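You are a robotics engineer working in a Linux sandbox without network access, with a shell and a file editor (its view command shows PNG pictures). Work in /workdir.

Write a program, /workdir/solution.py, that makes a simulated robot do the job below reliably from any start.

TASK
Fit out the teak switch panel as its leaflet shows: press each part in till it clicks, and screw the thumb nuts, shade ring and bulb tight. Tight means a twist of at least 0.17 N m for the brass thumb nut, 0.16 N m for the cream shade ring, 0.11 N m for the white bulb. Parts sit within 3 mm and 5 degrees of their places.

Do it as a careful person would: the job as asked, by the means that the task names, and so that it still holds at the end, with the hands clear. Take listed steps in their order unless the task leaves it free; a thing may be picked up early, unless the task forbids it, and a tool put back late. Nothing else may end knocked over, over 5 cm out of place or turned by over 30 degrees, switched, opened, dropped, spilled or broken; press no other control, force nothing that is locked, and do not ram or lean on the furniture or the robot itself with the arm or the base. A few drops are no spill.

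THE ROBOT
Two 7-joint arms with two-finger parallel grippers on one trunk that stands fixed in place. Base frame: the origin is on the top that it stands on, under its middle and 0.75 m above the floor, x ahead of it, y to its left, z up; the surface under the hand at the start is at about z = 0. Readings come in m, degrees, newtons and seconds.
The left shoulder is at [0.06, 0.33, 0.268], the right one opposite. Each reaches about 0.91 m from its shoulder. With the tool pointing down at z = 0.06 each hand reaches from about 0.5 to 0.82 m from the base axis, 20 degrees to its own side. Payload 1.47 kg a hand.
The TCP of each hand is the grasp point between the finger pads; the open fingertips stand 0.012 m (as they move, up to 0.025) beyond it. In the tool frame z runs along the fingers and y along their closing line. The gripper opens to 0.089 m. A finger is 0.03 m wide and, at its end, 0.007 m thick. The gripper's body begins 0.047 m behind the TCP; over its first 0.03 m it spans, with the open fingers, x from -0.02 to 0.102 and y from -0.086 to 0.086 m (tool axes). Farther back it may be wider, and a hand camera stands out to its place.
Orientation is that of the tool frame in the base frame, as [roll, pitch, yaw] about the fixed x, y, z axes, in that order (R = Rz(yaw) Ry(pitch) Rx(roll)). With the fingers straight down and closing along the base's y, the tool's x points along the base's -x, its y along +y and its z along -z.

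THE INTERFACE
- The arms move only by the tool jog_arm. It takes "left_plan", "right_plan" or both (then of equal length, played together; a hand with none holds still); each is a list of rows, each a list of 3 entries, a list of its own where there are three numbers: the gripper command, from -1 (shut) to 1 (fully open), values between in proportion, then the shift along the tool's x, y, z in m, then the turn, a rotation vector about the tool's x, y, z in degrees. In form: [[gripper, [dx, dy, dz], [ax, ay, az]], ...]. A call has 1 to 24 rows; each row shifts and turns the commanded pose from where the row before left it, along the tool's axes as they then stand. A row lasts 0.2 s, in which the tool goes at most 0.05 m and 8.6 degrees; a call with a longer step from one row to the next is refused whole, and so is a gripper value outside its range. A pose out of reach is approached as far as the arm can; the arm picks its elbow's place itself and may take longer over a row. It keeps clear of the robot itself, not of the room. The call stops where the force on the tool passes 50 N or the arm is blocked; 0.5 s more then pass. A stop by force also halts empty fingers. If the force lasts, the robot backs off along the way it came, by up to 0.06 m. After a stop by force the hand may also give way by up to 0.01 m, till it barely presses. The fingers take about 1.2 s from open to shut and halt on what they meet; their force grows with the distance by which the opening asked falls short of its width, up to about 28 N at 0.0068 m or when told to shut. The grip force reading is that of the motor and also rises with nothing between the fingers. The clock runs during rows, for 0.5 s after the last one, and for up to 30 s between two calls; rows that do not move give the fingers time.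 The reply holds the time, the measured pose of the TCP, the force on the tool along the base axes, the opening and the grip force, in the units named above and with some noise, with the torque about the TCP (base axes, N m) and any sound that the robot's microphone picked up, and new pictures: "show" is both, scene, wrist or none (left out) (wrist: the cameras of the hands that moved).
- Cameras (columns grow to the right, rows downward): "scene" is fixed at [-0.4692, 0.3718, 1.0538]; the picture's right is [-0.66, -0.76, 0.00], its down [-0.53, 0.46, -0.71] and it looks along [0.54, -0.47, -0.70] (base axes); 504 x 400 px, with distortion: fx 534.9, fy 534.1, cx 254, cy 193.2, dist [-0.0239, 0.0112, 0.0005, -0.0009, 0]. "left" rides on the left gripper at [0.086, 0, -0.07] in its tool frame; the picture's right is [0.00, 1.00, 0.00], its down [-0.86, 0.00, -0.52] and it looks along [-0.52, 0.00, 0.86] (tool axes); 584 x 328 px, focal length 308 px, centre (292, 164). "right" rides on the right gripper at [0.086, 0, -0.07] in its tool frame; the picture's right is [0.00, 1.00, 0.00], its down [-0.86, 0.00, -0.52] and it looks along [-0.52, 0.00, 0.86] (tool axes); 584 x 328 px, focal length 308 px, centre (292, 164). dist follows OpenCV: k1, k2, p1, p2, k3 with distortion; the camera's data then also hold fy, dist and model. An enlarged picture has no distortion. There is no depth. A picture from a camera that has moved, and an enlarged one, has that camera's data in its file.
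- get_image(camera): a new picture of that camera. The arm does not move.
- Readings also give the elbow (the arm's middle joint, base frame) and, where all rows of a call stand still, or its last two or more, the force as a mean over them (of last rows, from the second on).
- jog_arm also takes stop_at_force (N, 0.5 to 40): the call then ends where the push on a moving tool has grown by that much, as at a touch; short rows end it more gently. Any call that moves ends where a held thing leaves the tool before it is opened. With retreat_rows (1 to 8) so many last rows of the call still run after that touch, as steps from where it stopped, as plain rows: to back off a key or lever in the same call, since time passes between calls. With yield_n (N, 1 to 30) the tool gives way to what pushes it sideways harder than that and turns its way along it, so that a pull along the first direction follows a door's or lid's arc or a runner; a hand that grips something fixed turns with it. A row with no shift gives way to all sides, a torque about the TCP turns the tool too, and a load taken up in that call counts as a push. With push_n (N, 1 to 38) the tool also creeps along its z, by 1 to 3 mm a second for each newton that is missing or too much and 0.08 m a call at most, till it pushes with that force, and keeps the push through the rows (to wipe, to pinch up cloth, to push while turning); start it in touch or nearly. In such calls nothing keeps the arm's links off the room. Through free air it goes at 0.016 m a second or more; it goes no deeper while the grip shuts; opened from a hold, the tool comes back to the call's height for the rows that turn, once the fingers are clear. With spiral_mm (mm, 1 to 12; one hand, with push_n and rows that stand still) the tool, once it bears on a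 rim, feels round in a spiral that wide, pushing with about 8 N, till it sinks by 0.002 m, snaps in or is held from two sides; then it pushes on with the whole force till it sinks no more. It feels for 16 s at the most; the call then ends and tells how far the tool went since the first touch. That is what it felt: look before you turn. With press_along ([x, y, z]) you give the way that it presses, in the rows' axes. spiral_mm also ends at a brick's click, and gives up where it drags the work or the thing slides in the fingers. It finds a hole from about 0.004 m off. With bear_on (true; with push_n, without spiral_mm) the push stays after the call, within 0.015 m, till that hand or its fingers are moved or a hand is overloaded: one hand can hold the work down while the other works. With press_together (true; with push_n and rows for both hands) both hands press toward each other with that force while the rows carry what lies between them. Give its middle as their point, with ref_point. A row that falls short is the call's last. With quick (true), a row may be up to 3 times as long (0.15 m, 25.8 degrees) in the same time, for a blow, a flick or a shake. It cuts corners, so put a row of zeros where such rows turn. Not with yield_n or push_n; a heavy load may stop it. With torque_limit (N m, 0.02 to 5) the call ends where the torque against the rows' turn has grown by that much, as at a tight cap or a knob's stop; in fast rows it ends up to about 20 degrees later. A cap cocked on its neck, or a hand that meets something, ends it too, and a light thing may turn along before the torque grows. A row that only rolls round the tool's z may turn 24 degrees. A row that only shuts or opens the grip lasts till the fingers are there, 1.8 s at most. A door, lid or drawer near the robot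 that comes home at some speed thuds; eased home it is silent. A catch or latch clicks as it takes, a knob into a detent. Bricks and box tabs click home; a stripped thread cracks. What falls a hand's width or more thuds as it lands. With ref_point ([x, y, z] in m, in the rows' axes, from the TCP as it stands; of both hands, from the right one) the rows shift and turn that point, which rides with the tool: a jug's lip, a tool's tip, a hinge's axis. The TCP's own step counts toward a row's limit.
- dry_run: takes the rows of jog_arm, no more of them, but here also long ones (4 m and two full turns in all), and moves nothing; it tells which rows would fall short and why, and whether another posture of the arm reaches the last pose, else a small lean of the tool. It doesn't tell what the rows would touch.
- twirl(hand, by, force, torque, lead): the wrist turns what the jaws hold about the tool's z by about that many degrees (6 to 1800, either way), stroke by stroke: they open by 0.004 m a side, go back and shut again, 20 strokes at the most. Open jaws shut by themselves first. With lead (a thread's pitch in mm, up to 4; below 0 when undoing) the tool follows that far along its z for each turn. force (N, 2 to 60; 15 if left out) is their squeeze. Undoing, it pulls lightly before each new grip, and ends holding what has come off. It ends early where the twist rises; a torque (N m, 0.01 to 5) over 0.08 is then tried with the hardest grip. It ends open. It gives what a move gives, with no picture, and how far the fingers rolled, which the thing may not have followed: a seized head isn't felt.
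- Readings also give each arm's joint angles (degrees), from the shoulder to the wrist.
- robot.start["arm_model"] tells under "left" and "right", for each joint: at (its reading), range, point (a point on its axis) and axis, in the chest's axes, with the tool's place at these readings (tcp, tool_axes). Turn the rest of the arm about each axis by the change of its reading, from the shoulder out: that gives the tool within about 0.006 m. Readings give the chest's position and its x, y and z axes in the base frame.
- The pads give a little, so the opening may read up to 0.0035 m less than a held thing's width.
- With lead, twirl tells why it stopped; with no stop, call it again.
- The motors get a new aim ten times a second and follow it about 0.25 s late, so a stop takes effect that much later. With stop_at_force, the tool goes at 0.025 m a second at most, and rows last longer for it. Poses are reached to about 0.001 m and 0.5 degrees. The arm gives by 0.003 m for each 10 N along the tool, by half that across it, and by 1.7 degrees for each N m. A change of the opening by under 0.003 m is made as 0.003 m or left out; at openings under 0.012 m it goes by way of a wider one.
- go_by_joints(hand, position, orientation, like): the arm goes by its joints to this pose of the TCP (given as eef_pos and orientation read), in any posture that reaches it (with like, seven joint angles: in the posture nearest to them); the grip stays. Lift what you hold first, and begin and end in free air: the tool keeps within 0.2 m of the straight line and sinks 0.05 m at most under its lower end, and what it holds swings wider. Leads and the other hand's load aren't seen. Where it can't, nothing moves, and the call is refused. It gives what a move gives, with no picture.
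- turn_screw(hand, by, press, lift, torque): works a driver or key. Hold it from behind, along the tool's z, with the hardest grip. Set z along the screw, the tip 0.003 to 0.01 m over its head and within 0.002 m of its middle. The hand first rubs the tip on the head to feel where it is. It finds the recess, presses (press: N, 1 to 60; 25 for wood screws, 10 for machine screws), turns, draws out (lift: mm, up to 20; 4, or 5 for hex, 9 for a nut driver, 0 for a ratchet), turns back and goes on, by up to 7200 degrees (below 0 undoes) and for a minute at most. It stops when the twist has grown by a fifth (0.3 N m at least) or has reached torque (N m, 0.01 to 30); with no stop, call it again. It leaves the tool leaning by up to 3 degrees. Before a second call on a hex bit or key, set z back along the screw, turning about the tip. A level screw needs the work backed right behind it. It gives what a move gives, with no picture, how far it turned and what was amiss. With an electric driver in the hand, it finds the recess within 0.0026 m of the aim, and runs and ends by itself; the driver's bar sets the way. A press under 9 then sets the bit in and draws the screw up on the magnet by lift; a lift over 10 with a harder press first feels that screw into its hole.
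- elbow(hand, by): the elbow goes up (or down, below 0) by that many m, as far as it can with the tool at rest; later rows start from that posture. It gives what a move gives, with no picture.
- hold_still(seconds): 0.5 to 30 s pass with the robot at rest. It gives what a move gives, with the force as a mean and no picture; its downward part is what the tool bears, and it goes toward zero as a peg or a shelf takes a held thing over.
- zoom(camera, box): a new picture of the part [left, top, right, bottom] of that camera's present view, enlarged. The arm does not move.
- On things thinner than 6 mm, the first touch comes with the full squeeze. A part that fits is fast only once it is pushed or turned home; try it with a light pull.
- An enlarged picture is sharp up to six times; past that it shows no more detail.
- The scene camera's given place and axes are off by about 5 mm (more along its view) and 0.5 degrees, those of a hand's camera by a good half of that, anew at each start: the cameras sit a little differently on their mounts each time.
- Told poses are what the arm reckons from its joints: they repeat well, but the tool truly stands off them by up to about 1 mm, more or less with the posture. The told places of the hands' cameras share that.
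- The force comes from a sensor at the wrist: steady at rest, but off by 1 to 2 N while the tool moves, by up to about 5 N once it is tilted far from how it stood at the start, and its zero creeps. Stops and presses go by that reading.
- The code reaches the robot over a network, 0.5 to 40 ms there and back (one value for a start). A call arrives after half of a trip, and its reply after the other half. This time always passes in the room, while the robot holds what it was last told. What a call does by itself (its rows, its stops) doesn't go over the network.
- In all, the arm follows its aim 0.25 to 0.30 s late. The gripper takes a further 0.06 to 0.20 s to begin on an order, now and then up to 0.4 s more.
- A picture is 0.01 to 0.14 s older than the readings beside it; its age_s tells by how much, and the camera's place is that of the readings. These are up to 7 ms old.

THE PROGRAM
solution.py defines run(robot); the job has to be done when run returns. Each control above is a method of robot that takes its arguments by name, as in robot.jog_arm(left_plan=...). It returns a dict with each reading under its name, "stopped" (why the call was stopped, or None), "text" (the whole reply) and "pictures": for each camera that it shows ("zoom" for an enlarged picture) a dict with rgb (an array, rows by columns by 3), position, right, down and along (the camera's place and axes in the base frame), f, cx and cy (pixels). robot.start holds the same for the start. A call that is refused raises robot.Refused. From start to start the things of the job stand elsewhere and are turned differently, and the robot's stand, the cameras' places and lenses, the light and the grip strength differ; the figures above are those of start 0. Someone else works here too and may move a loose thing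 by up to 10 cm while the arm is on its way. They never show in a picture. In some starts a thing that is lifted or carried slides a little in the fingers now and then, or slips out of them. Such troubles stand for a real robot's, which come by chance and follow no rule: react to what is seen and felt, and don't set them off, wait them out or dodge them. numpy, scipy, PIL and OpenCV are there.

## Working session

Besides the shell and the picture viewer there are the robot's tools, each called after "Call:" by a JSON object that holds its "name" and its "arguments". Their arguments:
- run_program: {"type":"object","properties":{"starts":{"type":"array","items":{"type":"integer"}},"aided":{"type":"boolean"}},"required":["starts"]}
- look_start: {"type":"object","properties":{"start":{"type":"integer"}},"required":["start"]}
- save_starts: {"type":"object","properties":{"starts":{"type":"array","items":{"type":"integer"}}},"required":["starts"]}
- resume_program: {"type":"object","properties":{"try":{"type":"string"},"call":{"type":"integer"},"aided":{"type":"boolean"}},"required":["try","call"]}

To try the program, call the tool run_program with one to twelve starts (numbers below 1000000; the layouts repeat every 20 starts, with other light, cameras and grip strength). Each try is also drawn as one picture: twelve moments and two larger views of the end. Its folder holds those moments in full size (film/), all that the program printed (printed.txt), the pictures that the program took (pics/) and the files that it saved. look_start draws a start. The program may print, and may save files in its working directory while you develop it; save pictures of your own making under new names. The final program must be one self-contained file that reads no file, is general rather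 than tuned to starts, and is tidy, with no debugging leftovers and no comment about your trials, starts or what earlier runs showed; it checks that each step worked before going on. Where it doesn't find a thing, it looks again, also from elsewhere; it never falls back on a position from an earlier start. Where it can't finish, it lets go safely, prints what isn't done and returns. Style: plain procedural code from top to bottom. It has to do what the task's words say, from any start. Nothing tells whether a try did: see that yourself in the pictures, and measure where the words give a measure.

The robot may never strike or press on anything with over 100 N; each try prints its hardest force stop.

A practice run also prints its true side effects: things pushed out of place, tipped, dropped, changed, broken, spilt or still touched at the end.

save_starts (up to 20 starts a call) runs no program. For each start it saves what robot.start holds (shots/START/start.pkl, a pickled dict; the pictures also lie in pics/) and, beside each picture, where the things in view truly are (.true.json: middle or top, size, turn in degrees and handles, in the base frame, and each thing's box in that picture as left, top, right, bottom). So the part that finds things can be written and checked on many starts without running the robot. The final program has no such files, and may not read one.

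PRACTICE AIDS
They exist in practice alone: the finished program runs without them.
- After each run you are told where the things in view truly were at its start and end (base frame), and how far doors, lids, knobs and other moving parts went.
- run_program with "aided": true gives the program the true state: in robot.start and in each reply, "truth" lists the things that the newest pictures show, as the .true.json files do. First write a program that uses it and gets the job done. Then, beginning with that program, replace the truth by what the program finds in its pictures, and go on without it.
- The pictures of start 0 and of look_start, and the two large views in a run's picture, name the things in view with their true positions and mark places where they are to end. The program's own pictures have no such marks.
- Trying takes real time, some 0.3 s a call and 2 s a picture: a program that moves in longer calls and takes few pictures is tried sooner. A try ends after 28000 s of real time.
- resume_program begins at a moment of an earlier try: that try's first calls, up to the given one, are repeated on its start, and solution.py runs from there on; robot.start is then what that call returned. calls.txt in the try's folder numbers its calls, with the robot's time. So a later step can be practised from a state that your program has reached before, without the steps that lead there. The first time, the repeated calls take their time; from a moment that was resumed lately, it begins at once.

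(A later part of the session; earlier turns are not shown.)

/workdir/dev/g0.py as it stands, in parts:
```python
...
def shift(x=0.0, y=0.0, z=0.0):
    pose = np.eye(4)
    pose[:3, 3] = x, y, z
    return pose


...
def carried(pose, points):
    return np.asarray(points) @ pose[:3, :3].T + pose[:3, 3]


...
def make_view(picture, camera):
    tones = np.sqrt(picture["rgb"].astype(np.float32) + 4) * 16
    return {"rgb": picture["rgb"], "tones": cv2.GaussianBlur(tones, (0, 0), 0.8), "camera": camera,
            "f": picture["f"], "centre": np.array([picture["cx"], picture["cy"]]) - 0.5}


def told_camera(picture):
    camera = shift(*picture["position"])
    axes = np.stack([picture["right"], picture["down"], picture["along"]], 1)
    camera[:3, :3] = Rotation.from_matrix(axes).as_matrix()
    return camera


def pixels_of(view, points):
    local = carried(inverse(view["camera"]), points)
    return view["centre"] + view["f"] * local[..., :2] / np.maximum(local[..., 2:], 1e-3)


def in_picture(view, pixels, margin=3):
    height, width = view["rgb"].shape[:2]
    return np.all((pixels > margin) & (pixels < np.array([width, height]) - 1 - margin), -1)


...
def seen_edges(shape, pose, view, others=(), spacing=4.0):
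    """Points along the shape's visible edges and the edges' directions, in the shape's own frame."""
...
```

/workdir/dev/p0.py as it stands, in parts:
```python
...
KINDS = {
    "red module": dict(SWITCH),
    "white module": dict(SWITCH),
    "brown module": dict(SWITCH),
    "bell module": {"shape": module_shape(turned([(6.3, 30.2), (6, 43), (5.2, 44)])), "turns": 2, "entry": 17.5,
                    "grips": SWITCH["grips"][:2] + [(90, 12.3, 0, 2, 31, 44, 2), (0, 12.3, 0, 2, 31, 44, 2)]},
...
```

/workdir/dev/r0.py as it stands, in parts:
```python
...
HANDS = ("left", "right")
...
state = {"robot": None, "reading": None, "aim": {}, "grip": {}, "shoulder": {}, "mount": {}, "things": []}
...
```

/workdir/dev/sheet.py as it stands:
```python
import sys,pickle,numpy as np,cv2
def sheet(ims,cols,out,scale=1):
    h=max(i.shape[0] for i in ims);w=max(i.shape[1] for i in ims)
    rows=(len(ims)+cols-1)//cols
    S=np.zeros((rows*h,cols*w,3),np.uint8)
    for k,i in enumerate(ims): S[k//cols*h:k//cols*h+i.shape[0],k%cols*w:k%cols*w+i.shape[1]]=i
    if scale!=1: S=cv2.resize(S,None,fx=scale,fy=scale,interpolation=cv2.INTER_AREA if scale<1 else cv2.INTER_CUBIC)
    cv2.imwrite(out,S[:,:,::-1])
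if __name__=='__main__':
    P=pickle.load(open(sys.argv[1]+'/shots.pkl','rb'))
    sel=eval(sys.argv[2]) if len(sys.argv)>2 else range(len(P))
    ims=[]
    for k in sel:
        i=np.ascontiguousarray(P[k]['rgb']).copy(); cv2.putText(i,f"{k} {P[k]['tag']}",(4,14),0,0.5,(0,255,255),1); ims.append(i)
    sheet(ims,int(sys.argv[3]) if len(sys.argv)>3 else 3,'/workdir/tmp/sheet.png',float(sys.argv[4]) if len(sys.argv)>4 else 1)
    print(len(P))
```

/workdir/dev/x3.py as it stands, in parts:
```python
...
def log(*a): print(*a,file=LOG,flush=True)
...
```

Call:
{"name": "run_program", "arguments": {"starts": [0,5,7,10,12,13,14,17,18,19], "aided": true}}

```text
start 0: the program crashed; ended at 95 s after 59 calls; force stops 0; side effects: none; picture: runs/020_start0/film.png
truly, at the start (base frame, m): teak board middle [0.275, -0.35, 0.034], turned -90.0 degrees; cream cover strip middle [0.428, -0.274, 0.005], turned -98.0 degrees; red indicator module middle [0.264, 0.019, 0.022], turned 26.0 degrees; white switch module middle [0.382, -0.08, 0.022], turned 74.0 degrees; white switch module middle [0.119, -0.204, 0.022], turned 97.0 degrees; brown switch module middle [0.34, -0.154, 0.022], turned -92.0 degrees; white switch module middle [0.153, -0.106, 0.022], turned 3.0 degrees; brown switch module middle [0.271, -0.145, 0.022], turned -11.0 degrees; black bell push module middle [0.356, 0.083, 0.022], turned 132.0 degrees; brass thumb nut middle [0.178, 0.121, 0.009], turned -68.0 degrees; brass thumb nut middle [0.172, -0.035, 0.009], turned 59.0 degrees; porcelain fuse carrier middle [0.541, -0.037, 0.022], turned -150.0 degrees; porcelain fuse carrier middle [0.44, 0.096, 0.022], turned -32.0 degrees; white socket module middle [0.049, -0.712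, 0.015], turned 125.0 degrees; brown socket module middle [0.227, -0.652, 0.015], turned 60.0 degrees; black charger middle [0.316, -0.573, 0.011], turned 119.0 degrees
truly, at the end (base frame, m): teak board middle [0.275, -0.349, 0.034], turned -90.0 degrees; cream cover strip middle [0.428, -0.274, 0.005], turned -98.0 degrees; red indicator module middle [0.264, 0.019, 0.022], turned 26.0 degrees; white switch module middle [0.382, -0.08, 0.022], turned 74.0 degrees; white switch module middle [0.119, -0.204, 0.022], turned 97.0 degrees; brown switch module middle [0.34, -0.154, 0.022], turned -92.0 degrees; white switch module middle [0.153, -0.106, 0.022], turned 3.0 degrees; brown switch module middle [0.271, -0.145, 0.022], turned -11.0 degrees; black bell push module middle [0.356, 0.083, 0.022], turned 132.0 degrees; brass thumb nut middle [0.178, 0.121, 0.009], turned -68.0 degrees; brass thumb nut middle [0.172, -0.035, 0.009], turned 59.0 degrees; porcelain fuse carrier middle [0.541, -0.037, 0.022], turned -150.0 degrees; porcelain fuse carrier middle [0.44, 0.096, 0.022], turned -32.0 degrees; white socket module middle [0.313, -0.311, 0.031], turned -90.0 degrees; black charger middle [0.316, -0.573, 0.011], turned 119.0 degrees; green night light middle [0.423, -0.494, 0.031], turned 33.0 degrees
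===== 12 ('white socket', (-38, 38, 15))
PLAN 0 right 1.8 0.052000000000000005 0.068 slant 0 0
seat z 0.057257798461090956
FOOT 14.942330263393664
[('white soc', [0.313, -0.312, 0.031], -90.0, 0)] [('teak boar', [0.275, -0.35, 0.034], -90.0, 0)]
===== 15 ('regulator', (134, -45, 15))
PLAN 0 right 3.7 0.046 0.062 slant 22 22
seat z 0.062463041478901846
FOOT 15.646361735552803
[] [('teak boar', [0.275, -0.35, 0.034], -90.0, 0)]
===== 17 ('knob', (134, -45, 46))
PLAN 0 right 1.3 0.0274 0.0434 slant 0 0
seat z 0.07478574175823487
FOOT 45.91469667217057
[] [('teak boar', [0.275, -0.349, 0.034], -90.0, 0)]
===== 18 ('charger', (-38, 38, 29))
Traceback (most recent call last):
  File "solution.py", line 873, in run
    if abs(robot.start['right_eef_pos'][0]-0.187)<0.002: return mech(robot)
                                                                ~~~~^^^^^^^
  File "solution.py", line 868, in mech
    try: do_press(W[n],STEPS[n][1])
         ~~~~~~~~^^^^^^^^^^^^^^^^^^
  File "solution.py", line 802, in do_press
    pl=fetch(th,seat); h=pl['hand']
  File "solution.py", line 780, in fetch
    pl=choose(th,seat,screw); h=pl['hand']; T=pl['pick']
                                ~~^^^^^^^^
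TypeError: 'NoneType' object is not subscriptable

start 5: the program ran to its end; ended at 52 s after 44 calls; force stops 0; side effects: none; picture: runs/020_start5/film.png
truly, at the start (base frame, m): teak board middle [0.275, -0.35, 0.034], turned -90.0 degrees; cream cover strip middle [0.42, -0.318, 0.005], turned -90.0 degrees; white switch module middle [0.179, 0.104, 0.022], turned 50.0 degrees; white switch module middle [0.073, -0.179, 0.022], turned 101.0 degrees; brown switch module middle [0.124, -0.025, 0.022], turned -113.0 degrees; brown switch module middle [0.344, -0.147, 0.022], turned 100.0 degrees; black bell push module middle [0.461, 0.021, 0.022], turned 176.0 degrees; brass thumb nut middle [0.039, -0.131, 0.009], turned -167.0 degrees; brass thumb nut middle [0.483, -0.059, 0.009], turned 152.0 degrees; porcelain fuse carrier middle [0.361, -0.014, 0.022], turned 72.0 degrees; porcelain fuse carrier middle [0.261, -0.065, 0.022], turned 52.0 degrees; white socket module middle [0.104, -0.566, 0.015], turned 22.0 degrees; brown socket module middle [0.141, -0.46, 0.015], turned 150.0 degrees; black charger middle [0.28, -0.681, 0.011], turned 70.0 degrees; green night light middle [0.481, -0.645, 0.031], turned 72.0 degrees; grey regulator module middle [0.17, -0.695, 0.021], turned -117.0 degrees
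truly, at the end (base frame, m): teak board middle [0.275, -0.35, 0.034], turned -90.0 degrees; cream cover strip middle [0.42, -0.318, 0.005], turned -90.0 degrees; white switch module middle [0.179, 0.104, 0.022], turned 50.0 degrees; white switch module middle [0.073, -0.179, 0.022], turned 101.0 degrees; brown switch module middle [0.124, -0.025, 0.022], turned -113.0 degrees; white switch module middle [0.27, 0.028, 0.022], turned 115.0 degrees; brown switch module middle [0.344, -0.147, 0.022], turned 100.0 degrees; black bell push module middle [0.461, 0.021, 0.022], turned 176.0 degrees; brass thumb nut middle [0.039, -0.131, 0.009], turned -167.0 degrees; brass thumb nut middle [0.483, -0.059, 0.009], turned 152.0 degrees; porcelain fuse carrier middle [0.361, -0.014, 0.022], turned 72.0 degrees; porcelain fuse carrier middle [0.261, -0.065, 0.022], turned 52.0 degrees; white socket module middle [0.104, -0.566, 0.015], turned 22.0 degrees; brown socket module middle [0.141, -0.46, 0.015], turned 150.0 degrees; black charger middle [0.28, -0.681, 0.011], turned 70.0 degrees; green night light middle [0.481, -0.645, 0.031], turned 72.0 degrees

start 7: the program ran to its end; ended at 44 s after 41 calls; force stops 0; side effects: none; picture: runs/020_start7/film.png
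truly, at the start (base frame, m): teak board middle [0.281, -0.246, 0.034], turned -91.0 degrees; cream cover strip middle [0.439, -0.241, 0.005], turned -88.0 degrees; red indicator module middle [0.248, 0.205, 0.022], turned 151.0 degrees; white switch module middle [0.341, 0.167, 0.022], turned 38.0 degrees; white switch module middle [0.291, 0.021, 0.022], turned -4.0 degrees; brown switch module middle [0.126, 0.143, 0.022], turned 99.0 degrees; white switch module middle [0.074, -0.062, 0.022], turned 116.0 degrees; brown switch module middle [0.101, 0.037, 0.022], turned -87.0 degrees; black bell push module middle [0.289, 0.098, 0.022], turned 162.0 degrees; brass thumb nut middle [0.19, 0.004, 0.009], turned -45.0 degrees; brass thumb nut middle [0.371, 0.017, 0.009], turned 66.0 degrees; porcelain fuse carrier middle [0.522, 0.056, 0.022], turned -21.0 degrees; porcelain fuse carrier middle [0.547, 0.14, 0.022], turned 137.0 degrees; white socket module middle [0.345, -0.526, 0.015], turned 63.0 degrees; brown socket module middle [0.359, -0.667, 0.015], turned 119.0 degrees; black charger middle [0.423, -0.415, 0.011], turned 119.0 degrees
truly, at the end (base frame, m): teak board middle [0.281, -0.246, 0.034], turned -91.0 degrees; cream cover strip middle [0.439, -0.241, 0.005], turned -88.0 degrees; red indicator module middle [0.248, 0.205, 0.022], turned 151.0 degrees; white switch module middle [0.341, 0.167, 0.022], turned 38.0 degrees; white switch module middle [0.291, 0.021, 0.022], turned -4.0 degrees; brown switch module middle [0.126, 0.143, 0.022], turned 99.0 degrees; white switch module middle [0.074, -0.062, 0.022], turned 116.0 degrees; brown switch module middle [0.101, 0.037, 0.022], turned -87.0 degrees; black bell push module middle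 [0.289, 0.098, 0.022], turned 162.0 degrees; brass thumb nut middle [0.19, 0.004, 0.009], turned -45.0 degrees; brass thumb nut middle [0.371, 0.017, 0.009], turned 66.0 degrees; porcelain fuse carrier middle [0.522, 0.056, 0.022], turned -21.0 degrees; porcelain fuse carrier middle [0.547, 0.14, 0.022], turned 137.0 degrees; white socket module middle [0.345, -0.526, 0.015], turned 63.0 degrees; brown socket module middle [0.359, -0.667, 0.015], turned 119.0 degrees; black charger middle [0.423, -0.415, 0.011], turned 119.0 degrees

start 10: the program ran to its end; ended at 44 s after 41 calls; force stops 0; side effects: none; picture: runs/020_start10/film.png
truly, at the start (base frame, m): teak board middle [0.292, -0.258, 0.034], turned -88.0 degrees; cream cover strip middle [0.425, -0.22, 0.005], turned -90.0 degrees; red indicator module middle [0.363, -0.032, 0.022], turned 115.0 degrees; white switch module middle [0.057, -0.201, 0.022], turned -26.0 degrees; white switch module middle [0.115, -0.011, 0.022], turned -34.0 degrees; brown switch module middle [0.239, 0.117, 0.022], turned -51.0 degrees; white switch module middle [0.192, 0.189, 0.022], turned -50.0 degrees; brown switch module middle [0.111, -0.11, 0.022], turned -36.0 degrees; black bell push module middle [0.381, 0.025, 0.022], turned 63.0 degrees; brass thumb nut middle [0.33, 0.087, 0.009], turned 126.0 degrees; brass thumb nut middle [0.463, 0.2, 0.009], turned -151.0 degrees; porcelain fuse carrier middle [0.066, 0.162, 0.022], turned 102.0 degrees; porcelain fuse carrier middle [0.293, -0.036, 0.022], turned -75.0 degrees; white socket module middle [0.152, -0.426, 0.015], turned -95.0 degrees; black charger middle [0.433, -0.349, 0.02], turned -32.0 degrees; green night light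 middle [0.308, -0.473, 0.031], turned -175.0 degrees
truly, at the end (base frame, m): teak board middle [0.292, -0.258, 0.034], turned -88.0 degrees; cream cover strip middle [0.425, -0.22, 0.005], turned -90.0 degrees; red indicator module middle [0.363, -0.032, 0.022], turned 115.0 degrees; white switch module middle [0.057, -0.201, 0.022], turned -26.0 degrees; white switch module middle [0.115, -0.011, 0.022], turned -34.0 degrees; brown switch module middle [0.111, -0.11, 0.022], turned -36.0 degrees; black bell push module middle [0.381, 0.025, 0.022], turned 63.0 degrees; brass thumb nut middle [0.33, 0.087, 0.009], turned 126.0 degrees; brass thumb nut middle [0.463, 0.2, 0.009], turned -151.0 degrees; porcelain fuse carrier middle [0.066, 0.162, 0.022], turned 102.0 degrees; porcelain fuse carrier middle [0.293, -0.036, 0.022], turned -75.0 degrees; white socket module middle [0.152, -0.426, 0.015], turned -95.0 degrees; brown socket module middle [0.191, -0.664, 0.015], turned -24.0 degrees; black charger middle [0.433, -0.349, 0.02], turned -32.0 degrees; green night light middle [0.308, -0.473, 0.031], turned -175.0 degrees; grey regulator module middle [0.205, -0.577, 0.021], turned 6.0 degrees

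start 12: the program ran to its end; ended at 45 s after 42 calls; force stops 0; side effects: none; picture: runs/020_start12/film.png
truly, at the start (base frame, m): teak board middle [0.282, -0.125, 0.034], turned -89.0 degrees; cream cover strip middle [0.421, -0.098, 0.005], turned -88.0 degrees; red indicator module middle [0.261, 0.088, 0.022], turned 55.0 degrees; white switch module middle [0.483, 0.095, 0.022], turned 104.0 degrees; white switch module middle [0.473, 0.179, 0.022], turned 28.0 degrees; brown switch module middle [0.341, 0.328, 0.022], turned -70.0 degrees; white switch module middle [0.081, -0.148, 0.022], turned 3.0 degrees; brown switch module middle [0.412, 0.061, 0.022], turned -99.0 degrees; black bell push module middle [0.171, 0.179, 0.022], turned 94.0 degrees; brass thumb nut middle [0.212, 0.298, 0.009], turned -83.0 degrees; brass thumb nut middle [0.203, 0.118, 0.009], turned -50.0 degrees; porcelain fuse carrier middle [0.411, 0.206, 0.022], turned -2.0 degrees; porcelain fuse carrier middle [0.105, 0.106, 0.022], turned 12.0 degrees; white socket module middle [0.492, -0.42, 0.015], turned -6.0 degrees; brown socket module middle [0.495, -0.516, 0.015], turned -40.0 degrees; black charger middle [0.453, -0.235, 0.018], turned 148.0 degrees
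truly, at the end (base frame, m): teak board middle [0.282, -0.125, 0.034], turned -89.0 degrees; cream cover strip middle [0.421, -0.098, 0.005], turned -88.0 degrees; red indicator module middle [0.261, 0.088, 0.022], turned 55.0 degrees; white switch module middle [0.483, 0.095, 0.022], turned 104.0 degrees; white switch module middle [0.473, 0.179, 0.022], turned 28.0 degrees; brown switch module middle [0.341, 0.328, 0.022], turned -70.0 degrees; white switch module middle [0.081, -0.148, 0.022], turned 3.0 degrees; brown switch module middle [0.412, 0.061, 0.022], turned -99.0 degrees; black bell push module middle [0.171, 0.179, 0.022], turned 94.0 degrees; brass thumb nut middle [0.212, 0.298, 0.009], turned -83.0 degrees; brass thumb nut middle [0.203, 0.118, 0.009], turned -50.0 degrees; porcelain fuse carrier middle [0.411, 0.206, 0.022], turned -2.0 degrees; porcelain fuse carrier middle [0.105, 0.106, 0.022], turned 12.0 degrees; white socket module middle [0.492, -0.42, 0.015], turned -6.0 degrees; brown socket module middle [0.495, -0.516, 0.015], turned -40.0 degrees; black charger middle [0.453, -0.235, 0.018], turned 148.0 degrees

start 13: the program ran to its end; ended at 43 s after 41 calls; force stops 0; side effects: none; picture: runs/020_start13/film.png
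truly, at the start (base frame, m): teak board middle [0.292, -0.222, 0.034], turned -87.0 degrees; cream cover strip middle [0.425, -0.22, 0.005], turned -90.0 degrees; red indicator module middle [0.129, 0.208, 0.022], turned 120.0 degrees; white switch module middle [0.261, 0.114, 0.022], turned -66.0 degrees; white switch module middle [0.37, 0.105, 0.022], turned -26.0 degrees; brown switch module middle [0.18, 0.149, 0.022], turned -86.0 degrees; white switch module middle [0.132, -0.189, 0.022], turned -13.0 degrees; brown switch module middle [0.222, 0.2, 0.022], turned -120.0 degrees; black bell push module middle [0.196, 0.001, 0.022], turned 3.0 degrees; brass thumb nut middle [0.086, -0.251, 0.009], turned 116.0 degrees; brass thumb nut middle [0.084, -0.158, 0.009], turned -74.0 degrees; porcelain fuse carrier middle [0.105, -0.013, 0.022], turned -102.0 degrees; porcelain fuse carrier middle [0.381, 0.034, 0.022], turned -174.0 degrees; brown socket module middle [0.343, -0.65, 0.015], turned -174.0 degrees; black charger middle [0.255, -0.684, 0.011], turned 79.0 degrees; green night light middle [0.514, -0.534, 0.031], turned 109.0 degrees
truly, at the end (base frame, m): teak board middle [0.292, -0.222, 0.034], turned -87.0 degrees; cream cover strip middle [0.425, -0.22, 0.005], turned -90.0 degrees; red indicator module middle [0.129, 0.208, 0.022], turned 120.0 degrees; white switch module middle [0.261, 0.114, 0.022], turned -66.0 degrees; white switch module middle [0.37, 0.105, 0.022], turned -26.0 degrees; brown switch module middle [0.18, 0.149, 0.022], turned -86.0 degrees; white switch module middle [0.132, -0.189, 0.022], turned -13.0 degrees; brown switch module middle [0.222, 0.2, 0.022], turned -120.0 degrees; black bell push module middle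 [0.196, 0.001, 0.022], turned 3.0 degrees; brass thumb nut middle [0.086, -0.251, 0.009], turned 116.0 degrees; brass thumb nut middle [0.084, -0.158, 0.009], turned -74.0 degrees; porcelain fuse carrier middle [0.105, -0.013, 0.022], turned -102.0 degrees; porcelain fuse carrier middle [0.381, 0.034, 0.022], turned -174.0 degrees; brown socket module middle [0.343, -0.65, 0.015], turned -174.0 degrees; black charger middle [0.255, -0.684, 0.011], turned 79.0 degrees; green night light middle [0.514, -0.534, 0.031], turned 109.0 degrees

start 14: the program ran to its end; ended at 46 s after 42 calls; force stops 0; side effects: none; picture: runs/020_start14/film.png
truly, at the start (base frame, m): teak board middle [0.278, -0.15, 0.034], turned -89.0 degrees; cream cover strip middle [0.423, -0.206, 0.005], turned -99.0 degrees; red indicator module middle [0.346, 0.058, 0.022], turned -119.0 degrees; white switch module middle [0.252, 0.31, 0.022], turned 41.0 degrees; white switch module middle [0.425, 0.101, 0.022], turned -94.0 degrees; brown switch module middle [0.086, 0.034, 0.022], turned -73.0 degrees; white switch module middle [0.152, 0.238, 0.022], turned 17.0 degrees; brown switch module middle [0.568, 0.15, 0.022], turned 110.0 degrees; black bell push module middle [0.153, 0.062, 0.022], turned 101.0 degrees; brass thumb nut middle [0.107, -0.075, 0.009], turned -76.0 degrees; brass thumb nut middle [0.272, 0.051, 0.009], turned -49.0 degrees; porcelain fuse carrier middle [0.378, 0.262, 0.022], turned -63.0 degrees; porcelain fuse carrier middle [0.241, 0.154, 0.022], turned -148.0 degrees; white socket module middle [0.138, -0.208, 0.015], turned -33.0 degrees; brown socket module middle [0.239, -0.514, 0.015], turned -165.0 degrees; black charger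 middle [0.422, -0.033, 0.011], turned 74.0 degrees
truly, at the end (base frame, m): teak board middle [0.278, -0.15, 0.034], turned -89.0 degrees; cream cover strip middle [0.423, -0.206, 0.005], turned -99.0 degrees; red indicator module middle [0.346, 0.058, 0.022], turned -119.0 degrees; white switch module middle [0.252, 0.31, 0.022], turned 41.0 degrees; white switch module middle [0.425, 0.101, 0.022], turned -94.0 degrees; brown switch module middle [0.086, 0.034, 0.022], turned -73.0 degrees; white switch module middle [0.152, 0.238, 0.022], turned 17.0 degrees; brown switch module middle [0.568, 0.15, 0.022], turned 110.0 degrees; black bell push module middle [0.153, 0.062, 0.022], turned 101.0 degrees; brass thumb nut middle [0.107, -0.075, 0.009], turned -76.0 degrees; brass thumb nut middle [0.272, 0.051, 0.009], turned -49.0 degrees; porcelain fuse carrier middle [0.378, 0.262, 0.022], turned -63.0 degrees; porcelain fuse carrier middle [0.241, 0.154, 0.022], turned -148.0 degrees; white socket module middle [0.138, -0.208, 0.015], turned -33.0 degrees; brown socket module middle [0.239, -0.514, 0.015], turned -165.0 degrees; black charger middle [0.422, -0.033, 0.011], turned 74.0 degrees

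start 17: the program ran to its end; ended at 51 s after 44 calls; force stops 0; side effects: none; picture: runs/020_start17/film.png
truly, at the start (base frame, m): teak board middle [0.296, -0.381, 0.034], turned -89.0 degrees; cream cover strip middle [0.445, -0.352, 0.005], turned -89.0 degrees; white switch module middle [0.483, -0.063, 0.022], turned 47.0 degrees; white switch module middle [0.278, 0.074, 0.022], turned -45.0 degrees; brown switch module middle [0.18, -0.209, 0.022], turned 7.0 degrees; white switch module middle [0.175, 0.061, 0.022], turned 154.0 degrees; brown switch module middle [0.231, 0.145, 0.022], turned 140.0 degrees; black bell push module middle [0.155, -0.143, 0.022], turned -125.0 degrees; brass thumb nut middle [0.257, -0.149, 0.009], turned -66.0 degrees; brass thumb nut middle [0.447, 0.097, 0.009], turned 16.0 degrees; porcelain fuse carrier middle [0.354, -0.149, 0.022], turned -29.0 degrees; porcelain fuse carrier middle [0.35, -0.064, 0.022], turned -43.0 degrees; white socket module middle [0.235, -0.668, 0.015], turned 29.0 degrees; brown socket module middle [0.12, -0.541, 0.015], turned 3.0 degrees; black charger middle [0.45, -0.541, 0.011], turned -106.0 degrees; green night light middle [0.217, -0.59, 0.031], turned -134.0 degrees
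truly, at the end (base frame, m): teak board middle [0.296, -0.381, 0.034], turned -89.0 degrees; cream cover strip middle [0.445, -0.352, 0.005], turned -89.0 degrees; white switch module middle [0.483, -0.063, 0.022], turned 47.0 degrees; white switch module middle [0.278, 0.074, 0.022], turned -45.0 degrees; brown switch module middle [0.18, -0.209, 0.022], turned 7.0 degrees; white switch module middle [0.175, 0.061, 0.022], turned 154.0 degrees; brown switch module middle [0.231, 0.145, 0.022], turned 140.0 degrees; black bell push module middle [0.155, -0.143, 0.022], turned -125.0 degrees; brass thumb nut middle [0.257, -0.149, 0.009], turned -66.0 degrees; brass thumb nut middle [0.447, 0.097, 0.009], turned 16.0 degrees; porcelain fuse carrier middle [0.354, -0.149, 0.022], turned -29.0 degrees; porcelain fuse carrier middle [0.35, -0.064, 0.022], turned -43.0 degrees; white socket module middle [0.235, -0.668, 0.015], turned 29.0 degrees; brown socket module middle [0.12, -0.541, 0.015], turned 3.0 degrees; black charger middle [0.45, -0.541, 0.011], turned -106.0 degrees; green night light middle [0.217, -0.59, 0.031], turned -134.0 degrees

start 18: the program ran to its end; ended at 44 s after 41 calls; force stops 0; side effects: none; picture: runs/020_start18/film.png
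truly, at the start (base frame, m): teak board middle [0.296, -0.252, 0.034], turned -94.0 degrees; cream cover strip middle [0.444, -0.301, 0.005], turned 88.0 degrees; red indicator module middle [0.009, -0.165, 0.022], turned 72.0 degrees; white switch module middle [0.411, 0.062, 0.022], turned -141.0 degrees; white switch module middle [0.011, 0.121, 0.022], turned 50.0 degrees; brown switch module middle [0.105, 0.005, 0.022], turned 134.0 degrees; white switch module middle [0.257, 0.188, 0.022], turned -68.0 degrees; brown switch module middle [0.079, -0.225, 0.022], turned -7.0 degrees; black bell push module middle [0.239, 0.029, 0.022], turned -126.0 degrees; brass thumb nut middle [0.38, -0.006, 0.009], turned -148.0 degrees; brass thumb nut middle [0.248, 0.268, 0.009], turned -82.0 degrees; porcelain fuse carrier middle [0.336, 0.05, 0.022], turned 74.0 degrees; porcelain fuse carrier middle [0.443, 0.176, 0.022], turned 177.0 degrees; white socket module middle [0.322, -0.628, 0.015], turned 104.0 degrees; brown socket module middle [0.072, -0.535, 0.015], turned -157.0 degrees; black charger middle [0.154, -0.679, 0.011], turned -135.0 degrees
truly, at the end (base frame, m): teak board middle [0.296, -0.252, 0.034], turned -94.0 degrees; cream cover strip middle [0.444, -0.301, 0.005], turned 88.0 degrees; red indicator module middle [0.009, -0.165, 0.022], turned 72.0 degrees; white switch module middle [0.411, 0.062, 0.022], turned -141.0 degrees; white switch module middle [0.011, 0.121, 0.022], turned 50.0 degrees; brown switch module middle [0.105, 0.005, 0.022], turned 134.0 degrees; white switch module middle [0.257, 0.188, 0.022], turned -68.0 degrees; brown switch module middle [0.079, -0.225, 0.022], turned -7.0 degrees; black bell push module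 middle [0.239, 0.029, 0.022], turned -126.0 degrees; brass thumb nut middle [0.38, -0.006, 0.009], turned -148.0 degrees; brass thumb nut middle [0.248, 0.268, 0.009], turned -82.0 degrees; porcelain fuse carrier middle [0.336, 0.05, 0.022], turned 74.0 degrees; porcelain fuse carrier middle [0.443, 0.176, 0.022], turned 177.0 degrees; white socket module middle [0.322, -0.628, 0.015], turned 104.0 degrees; brown socket module middle [0.072, -0.535, 0.015], turned -157.0 degrees; black charger middle [0.154, -0.679, 0.011], turned -135.0 degrees

start 19: the program ran to its end; ended at 51 s after 44 calls; force stops 0; side effects: none; picture: runs/020_start19/film.png
truly, at the start (base frame, m): teak board middle [0.275, -0.35, 0.034], turned -90.0 degrees; cream cover strip middle [0.405, -0.305, 0.005], turned -88.0 degrees; red indicator module middle [0.094, -0.069, 0.022], turned -105.0 degrees; white switch module middle [0.458, 0.002, 0.022], turned -90.0 degrees; white switch module middle [0.291, -0.04, 0.022], turned -79.0 degrees; brown switch module middle [0.354, 0.121, 0.022], turned 124.0 degrees; white switch module middle [0.09, -0.179, 0.022], turned 116.0 degrees; brown switch module middle [0.156, 0.157, 0.022], turned 70.0 degrees; black bell push module middle [0.132, 0.042, 0.022], turned -147.0 degrees; brass thumb nut middle [0.59, -0.032, 0.009], turned 145.0 degrees; brass thumb nut middle [0.307, 0.012, 0.009], turned -104.0 degrees; porcelain fuse carrier middle [0.199, -0.05, 0.022], turned -119.0 degrees; porcelain fuse carrier middle [0.385, -0.087, 0.022], turned 39.0 degrees; white socket module middle [0.283, -0.556, 0.015], turned 174.0 degrees; brown socket module middle [0.302, -0.652, 0.015], turned -4.0 degrees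; grey regulator module middle [0.339, -0.747, 0.021], turned 123.0 degrees
truly, at the end (base frame, m): teak board middle [0.275, -0.35, 0.034], turned -90.0 degrees; cream cover strip middle [0.405, -0.305, 0.005], turned -88.0 degrees; red indicator module middle [0.094, -0.069, 0.022], turned -105.0 degrees; white switch module middle [0.458, 0.002, 0.022], turned -90.0 degrees; white switch module middle [0.291, -0.04, 0.022], turned -79.0 degrees; brown switch module middle [0.354, 0.121, 0.022], turned 124.0 degrees; white switch module middle [0.09, -0.179, 0.022], turned 116.0 degrees; brown switch module middle [0.156, 0.157, 0.022], turned 70.0 degrees; black bell push module middle [0.132, 0.042, 0.022], turned -147.0 degrees; brass thumb nut middle [0.59, -0.032, 0.009], turned 145.0 degrees; brass thumb nut middle [0.307, 0.012, 0.009], turned -104.0 degrees; porcelain fuse carrier middle [0.199, -0.05, 0.022], turned -119.0 degrees; porcelain fuse carrier middle [0.385, -0.087, 0.022], turned 39.0 degrees; white socket module middle [0.283, -0.556, 0.015], turned 174.0 degrees; brown socket module middle [0.302, -0.652, 0.015], turned -4.0 degrees; grey regulator module middle [0.339, -0.747, 0.021], turned 123.0 degrees
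```

```bash
cd /workdir/runs; grep -E 'push_n|SETTLE|STOP' 020_start0/log.txt | cut -c1-250
```

```text
SETTLE 0.0020346989949375513 0.17315466812055572
  t27 jog r 313.2 -311.8 58.8 | 179.9 -0.2 -0.2 F 0.3 -0.1 0.5 T 0.04 0.01 0.01 g 0.052 27.4 q -7 -24 14 172 10 31 -3 {'stop_at_force': 6} STOP 
  t28 jog r 314.0 -311.8 58.1 | 179.9 -0.2 0.0 F -3.2 -0.4 13.1 T -0.03 0.17 0.04 g 0.052 27.7 q -7 -23 14 172 10 31 -3 {'push_n': 12, 'press_along': [-0.0, -0.0, 1.0]}  
  t30 jog r 313.8 -311.7 57.2 | 179.9 -0.1 0.0 F -8.0 2.3 20.3 T -0.02 0.17 0.04 g 0.052 27.5 q -7 -23 14 172 10 31 -3 {'push_n': 20, 'press_along': [-0.0, -0.0, 1.0]}  ['heard: snap']
SETTLE 0.006994998213009055 0.0
  t50 jog r 230.3 -485.9 64.5 | -180.0 22.2 -89.9 F -0.3 -0.2 0.6 T 0.05 -0.02 -0.02 g 0.0461 27.1 q -43 -14 -11 161 13 51 27 {'stop_at_force': 6} STOP 
  t52 jog r 230.6 -486.2 64.3 | -180.0 22.2 -89.9 F -1.8 2.7 10.2 T 0.13 0.05 -0.05 g 0.0461 26.8 q -43 -14 -11 161 14 51 27 {'push_n': 12, 'press_along': [0.38, 0.0, 0.93]}  
  t54 jog r 230.6 -485.7 63.1 | 180.0 22.3 -90.0 F -3.8 6.0 19.6 T 0.12 0.07 -0.09 g 0.0461 27.0 q -42 -14 -11 161 14 51 27 {'push_n': 20, 'press_along': [0.38, 0.0, 0.93]}  ['heard: snap']
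SETTLE 0.005948949487094326 1.2074182697257333e-06
  t88 jog r 230.2 -485.8 84.0 | 179.9 -0.1 -90.0 F 0.7 -0.6 0.0 T 0.01 0.01 0.00 g 0.0268 27.8 q -46 -36 4 175 4 42 45 {'stop_at_force': 6} STOP 
  t89 jog r 230.3 -485.9 74.8 | 179.8 -0.1 -90.0 F -5.5 -1.9 11.0 T 0.03 0.10 -0.02 g 0.0268 27.8 q -46 -34 4 175 4 39 45 {'push_n': 12, 'press_along': [-0.0, -0.0, 1.0]}  ['heard: snap']
  t91 jog r 230.4 -486.0 74.7 | 179.7 -0.1 -90.0 F -8.4 1.0 19.0 T 0.09 0.21 -0.02 g 0.0268 27.9 q -46 -34 4 175 3 39 46 {'push_n': 20, 'press_along': [-0.0, -0.0, 1.0]}  
SETTLE 0.006911584478250981 1.2074182697257333e-06
```

```bash
cd /workdir/dev; cat > data.py <<'E'
import glob,pickle,sys,os
os.environ['OMP_NUM_THREADS']='1'
from c0 import *
from sheet import sheet
np.set_printoptions(precision=3,suppress=True,linewidth=170)
for h in HANDS: state['shoulder'][h]=np.array([0.06,0.33 if h=='left' else -0.33,0.268])
RUNS={}
for d in sorted(glob.glob('/workdir/runs/018_*')+glob.glob('/workdir/runs/019_*')+glob.glob('/workdir/runs/020_*')):
    if os.path.exists(d+'/shots.pkl'): RUNS[int(d.split('start')[1])]=d
def load(s): return pickle.load(open(RUNS[s]+'/shots.pkl','rb'))
TN={'red ind':'red module','white sw':'white module','brown sw':'brown module','black bell':'bell module','cream cover':'cover strip','brass thumb':'thumb nut','porcelain':'fuse carrier','white so':'white socket','brown so':'brown socket','cream shade':'shade ring','grey reg':'regulator','white bulb':'bulb','black reg':'knob','black char':'charger','green night':'night light','teak':'board'}
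def kind_of(n):
    for k,v in TN.items():
        if n.startswith(k): return v
    return n
def truths(P):
    T={}
    for p in P:
        for t in p['truth'] or []: T[t['name'],tuple(np.round(t['centre'],2))]=dict(t,kind=kind_of(t['name']))
    return list(T.values())
def tool_of(p):
    r=p['reading'];h=p['hand'];T=shift(*r[h+'_eef_pos']);T[:3,:3]=Rotation.from_euler('xyz',r[h+'_orientation'],degrees=True).as_matrix();return T
def overlay(view,items,others=(),scale=1,color=(0,255,0)):
    im=cv2.resize(np.ascontiguousarray(view['rgb']),None,fx=scale,fy=scale,interpolation=cv2.INTER_CUBIC)
    for sh,pose in items:
        pts,d=seen_edges(sh,pose,view,others,spacing=3/scale)
        for u,v in (pixels_of(view,carried(pose,pts))+0.5)*scale-0.5: im[int(round(v)),int(round(u))]=color
    return im
E
cat > /tmp/a.py <<'E'
import sys; sys.path.insert(0,'/workdir/dev')
from data import *
import collections
C=collections.defaultdict(list); crops=collections.defaultdict(list)
for s in sorted(RUNS):
    P=load(s); T=truths(P); row=[]
    for p in P:
        if 'survey' not in p['tag']: continue
        v=make_view(p,told_camera(p)); L=np.log(cv2.GaussianBlur(p['rgb'].astype(np.float32),(0,0),0.7)+6)
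        F=np.stack([L.mean(2),L[...,0]-L[...,2],L[...,1]-(L[...,0]+L[...,2])/2],-1)
        g=(F[...,1]>0.3)&(F[...,1]<0.9)&(F[...,2]>-0.02)&(F[...,0]>3.8)
        if g.mean()<0.15: continue
        tab=np.median(F[g],0); row.append(tab)
        for t in T:
            if t['kind'] not in KINDS: continue
            sh=KINDS[t['kind']]['shape']
            px=pixels_of(v,np.array(t['centre']))
            if not in_picture(v,px,28) or px[1]>205: continue
            u,w=px.astype(int); crops[t['kind']].append(p['rgb'][w-28:w+28,u-28:u+28])
    print(s,len([t for t in T if t['kind'] in KINDS]),np.array(row).min(0),np.array(row).max(0))
print(set(t['name'] for s in RUNS for t in truths(load(s)) if t['kind'] not in KINDS))
rows=[np.hstack((crops[k]+[np.zeros((56,56,3),np.uint8)]*30)[:30]) if len(crops[k])<40 else np.hstack(crops[k][::len(crops[k])//30][:30]) for k in KINDS]
cv2.imwrite('/workdir/tmp/sheet.png',np.vstack(rows)[:,:,::-1])
E
python3 /tmp/a.py
```

```text
0 15 [4.463 0.478 0.044] [4.859 0.514 0.056]
1 15 [4.524 0.515 0.051] [4.806 0.538 0.063]
2 16 [4.633 0.475 0.046] [4.748 0.555 0.05 ]
3 19 [4.599 0.401 0.042] [4.832 0.534 0.051]
4 17 [4.529 0.328 0.047] [4.915 0.499 0.083]
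5 17 [4.515 0.464 0.038] [4.905 0.595 0.06 ]
6 16 [4.605 0.502 0.067] [4.841 0.517 0.092]
7 15 [4.716 0.449 0.061] [4.864 0.493 0.067]
8 17 [4.59  0.386 0.046] [4.746 0.537 0.058]
9 15 [4.549 0.507 0.059] [4.614 0.601 0.071]
10 16 [4.579 0.48  0.033] [4.787 0.523 0.057]
11 17 [4.672 0.495 0.047] [4.865 0.548 0.066]
12 15 [4.504 0.466 0.025] [4.791 0.619 0.043]
13 16 [4.555 0.419 0.054] [4.784 0.577 0.07 ]
14 15 [4.627 0.492 0.047] [4.731 0.51  0.061]
15 17 [4.616 0.497 0.049] [4.936 0.588 0.058]
16 15 [4.577 0.482 0.051] [4.675 0.491 0.057]
17 16 [4.63  0.463 0.064] [4.757 0.588 0.083]
18 15 [4.647 0.37  0.051] [4.723 0.547 0.058]
19 17 [4.618 0.472 0.052] [4.778 0.543 0.064]
24 15 [4.621 0.459 0.053] [4.72  0.494 0.061]
{'teak board'}
```

View /workdir/tmp/sheet.png

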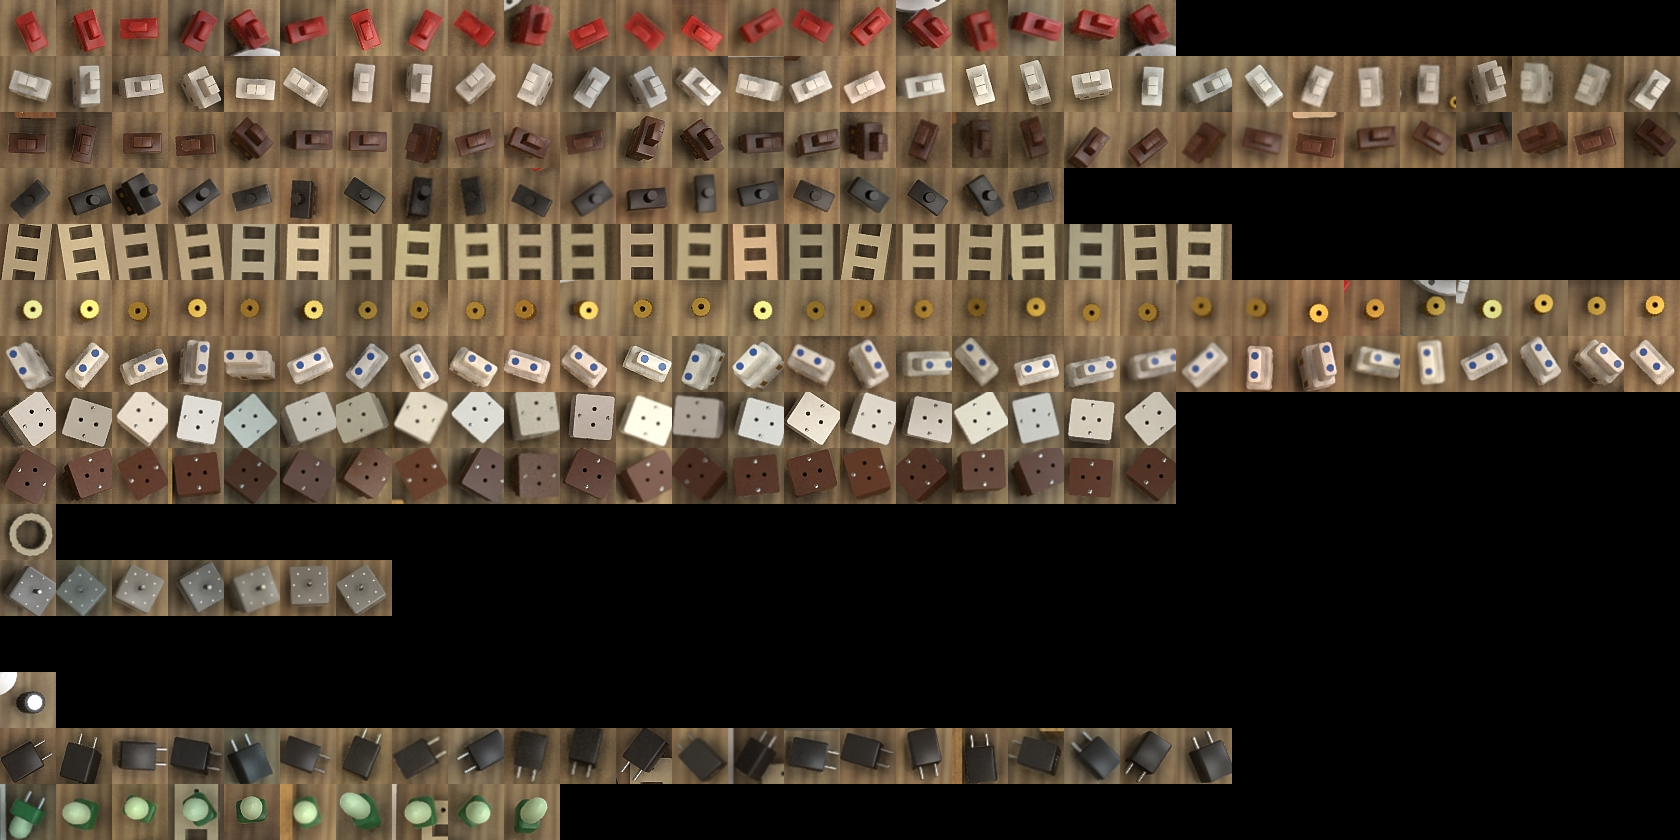

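```bash
cd /workdir/dev; cat > /tmp/a.py <<'E'
import sys; sys.path.insert(0,'/workdir/dev')
from data import *
P=load(16); Q=load(9)
sheet([P[k]['rgb'] for k in (4,5,6,0,1,2)]+[Q[k]['rgb'] for k in (3,0,10)],3,'/workdir/tmp/sheet.png')
ims=[load(s)[-1]['rgb'] for s in sorted(RUNS) if s not in (1,4,8,15)]
sheet(ims,4,'/workdir/tmp/a.png',0.8)
E
python3 /tmp/a.py
```

```text
(no output)
```

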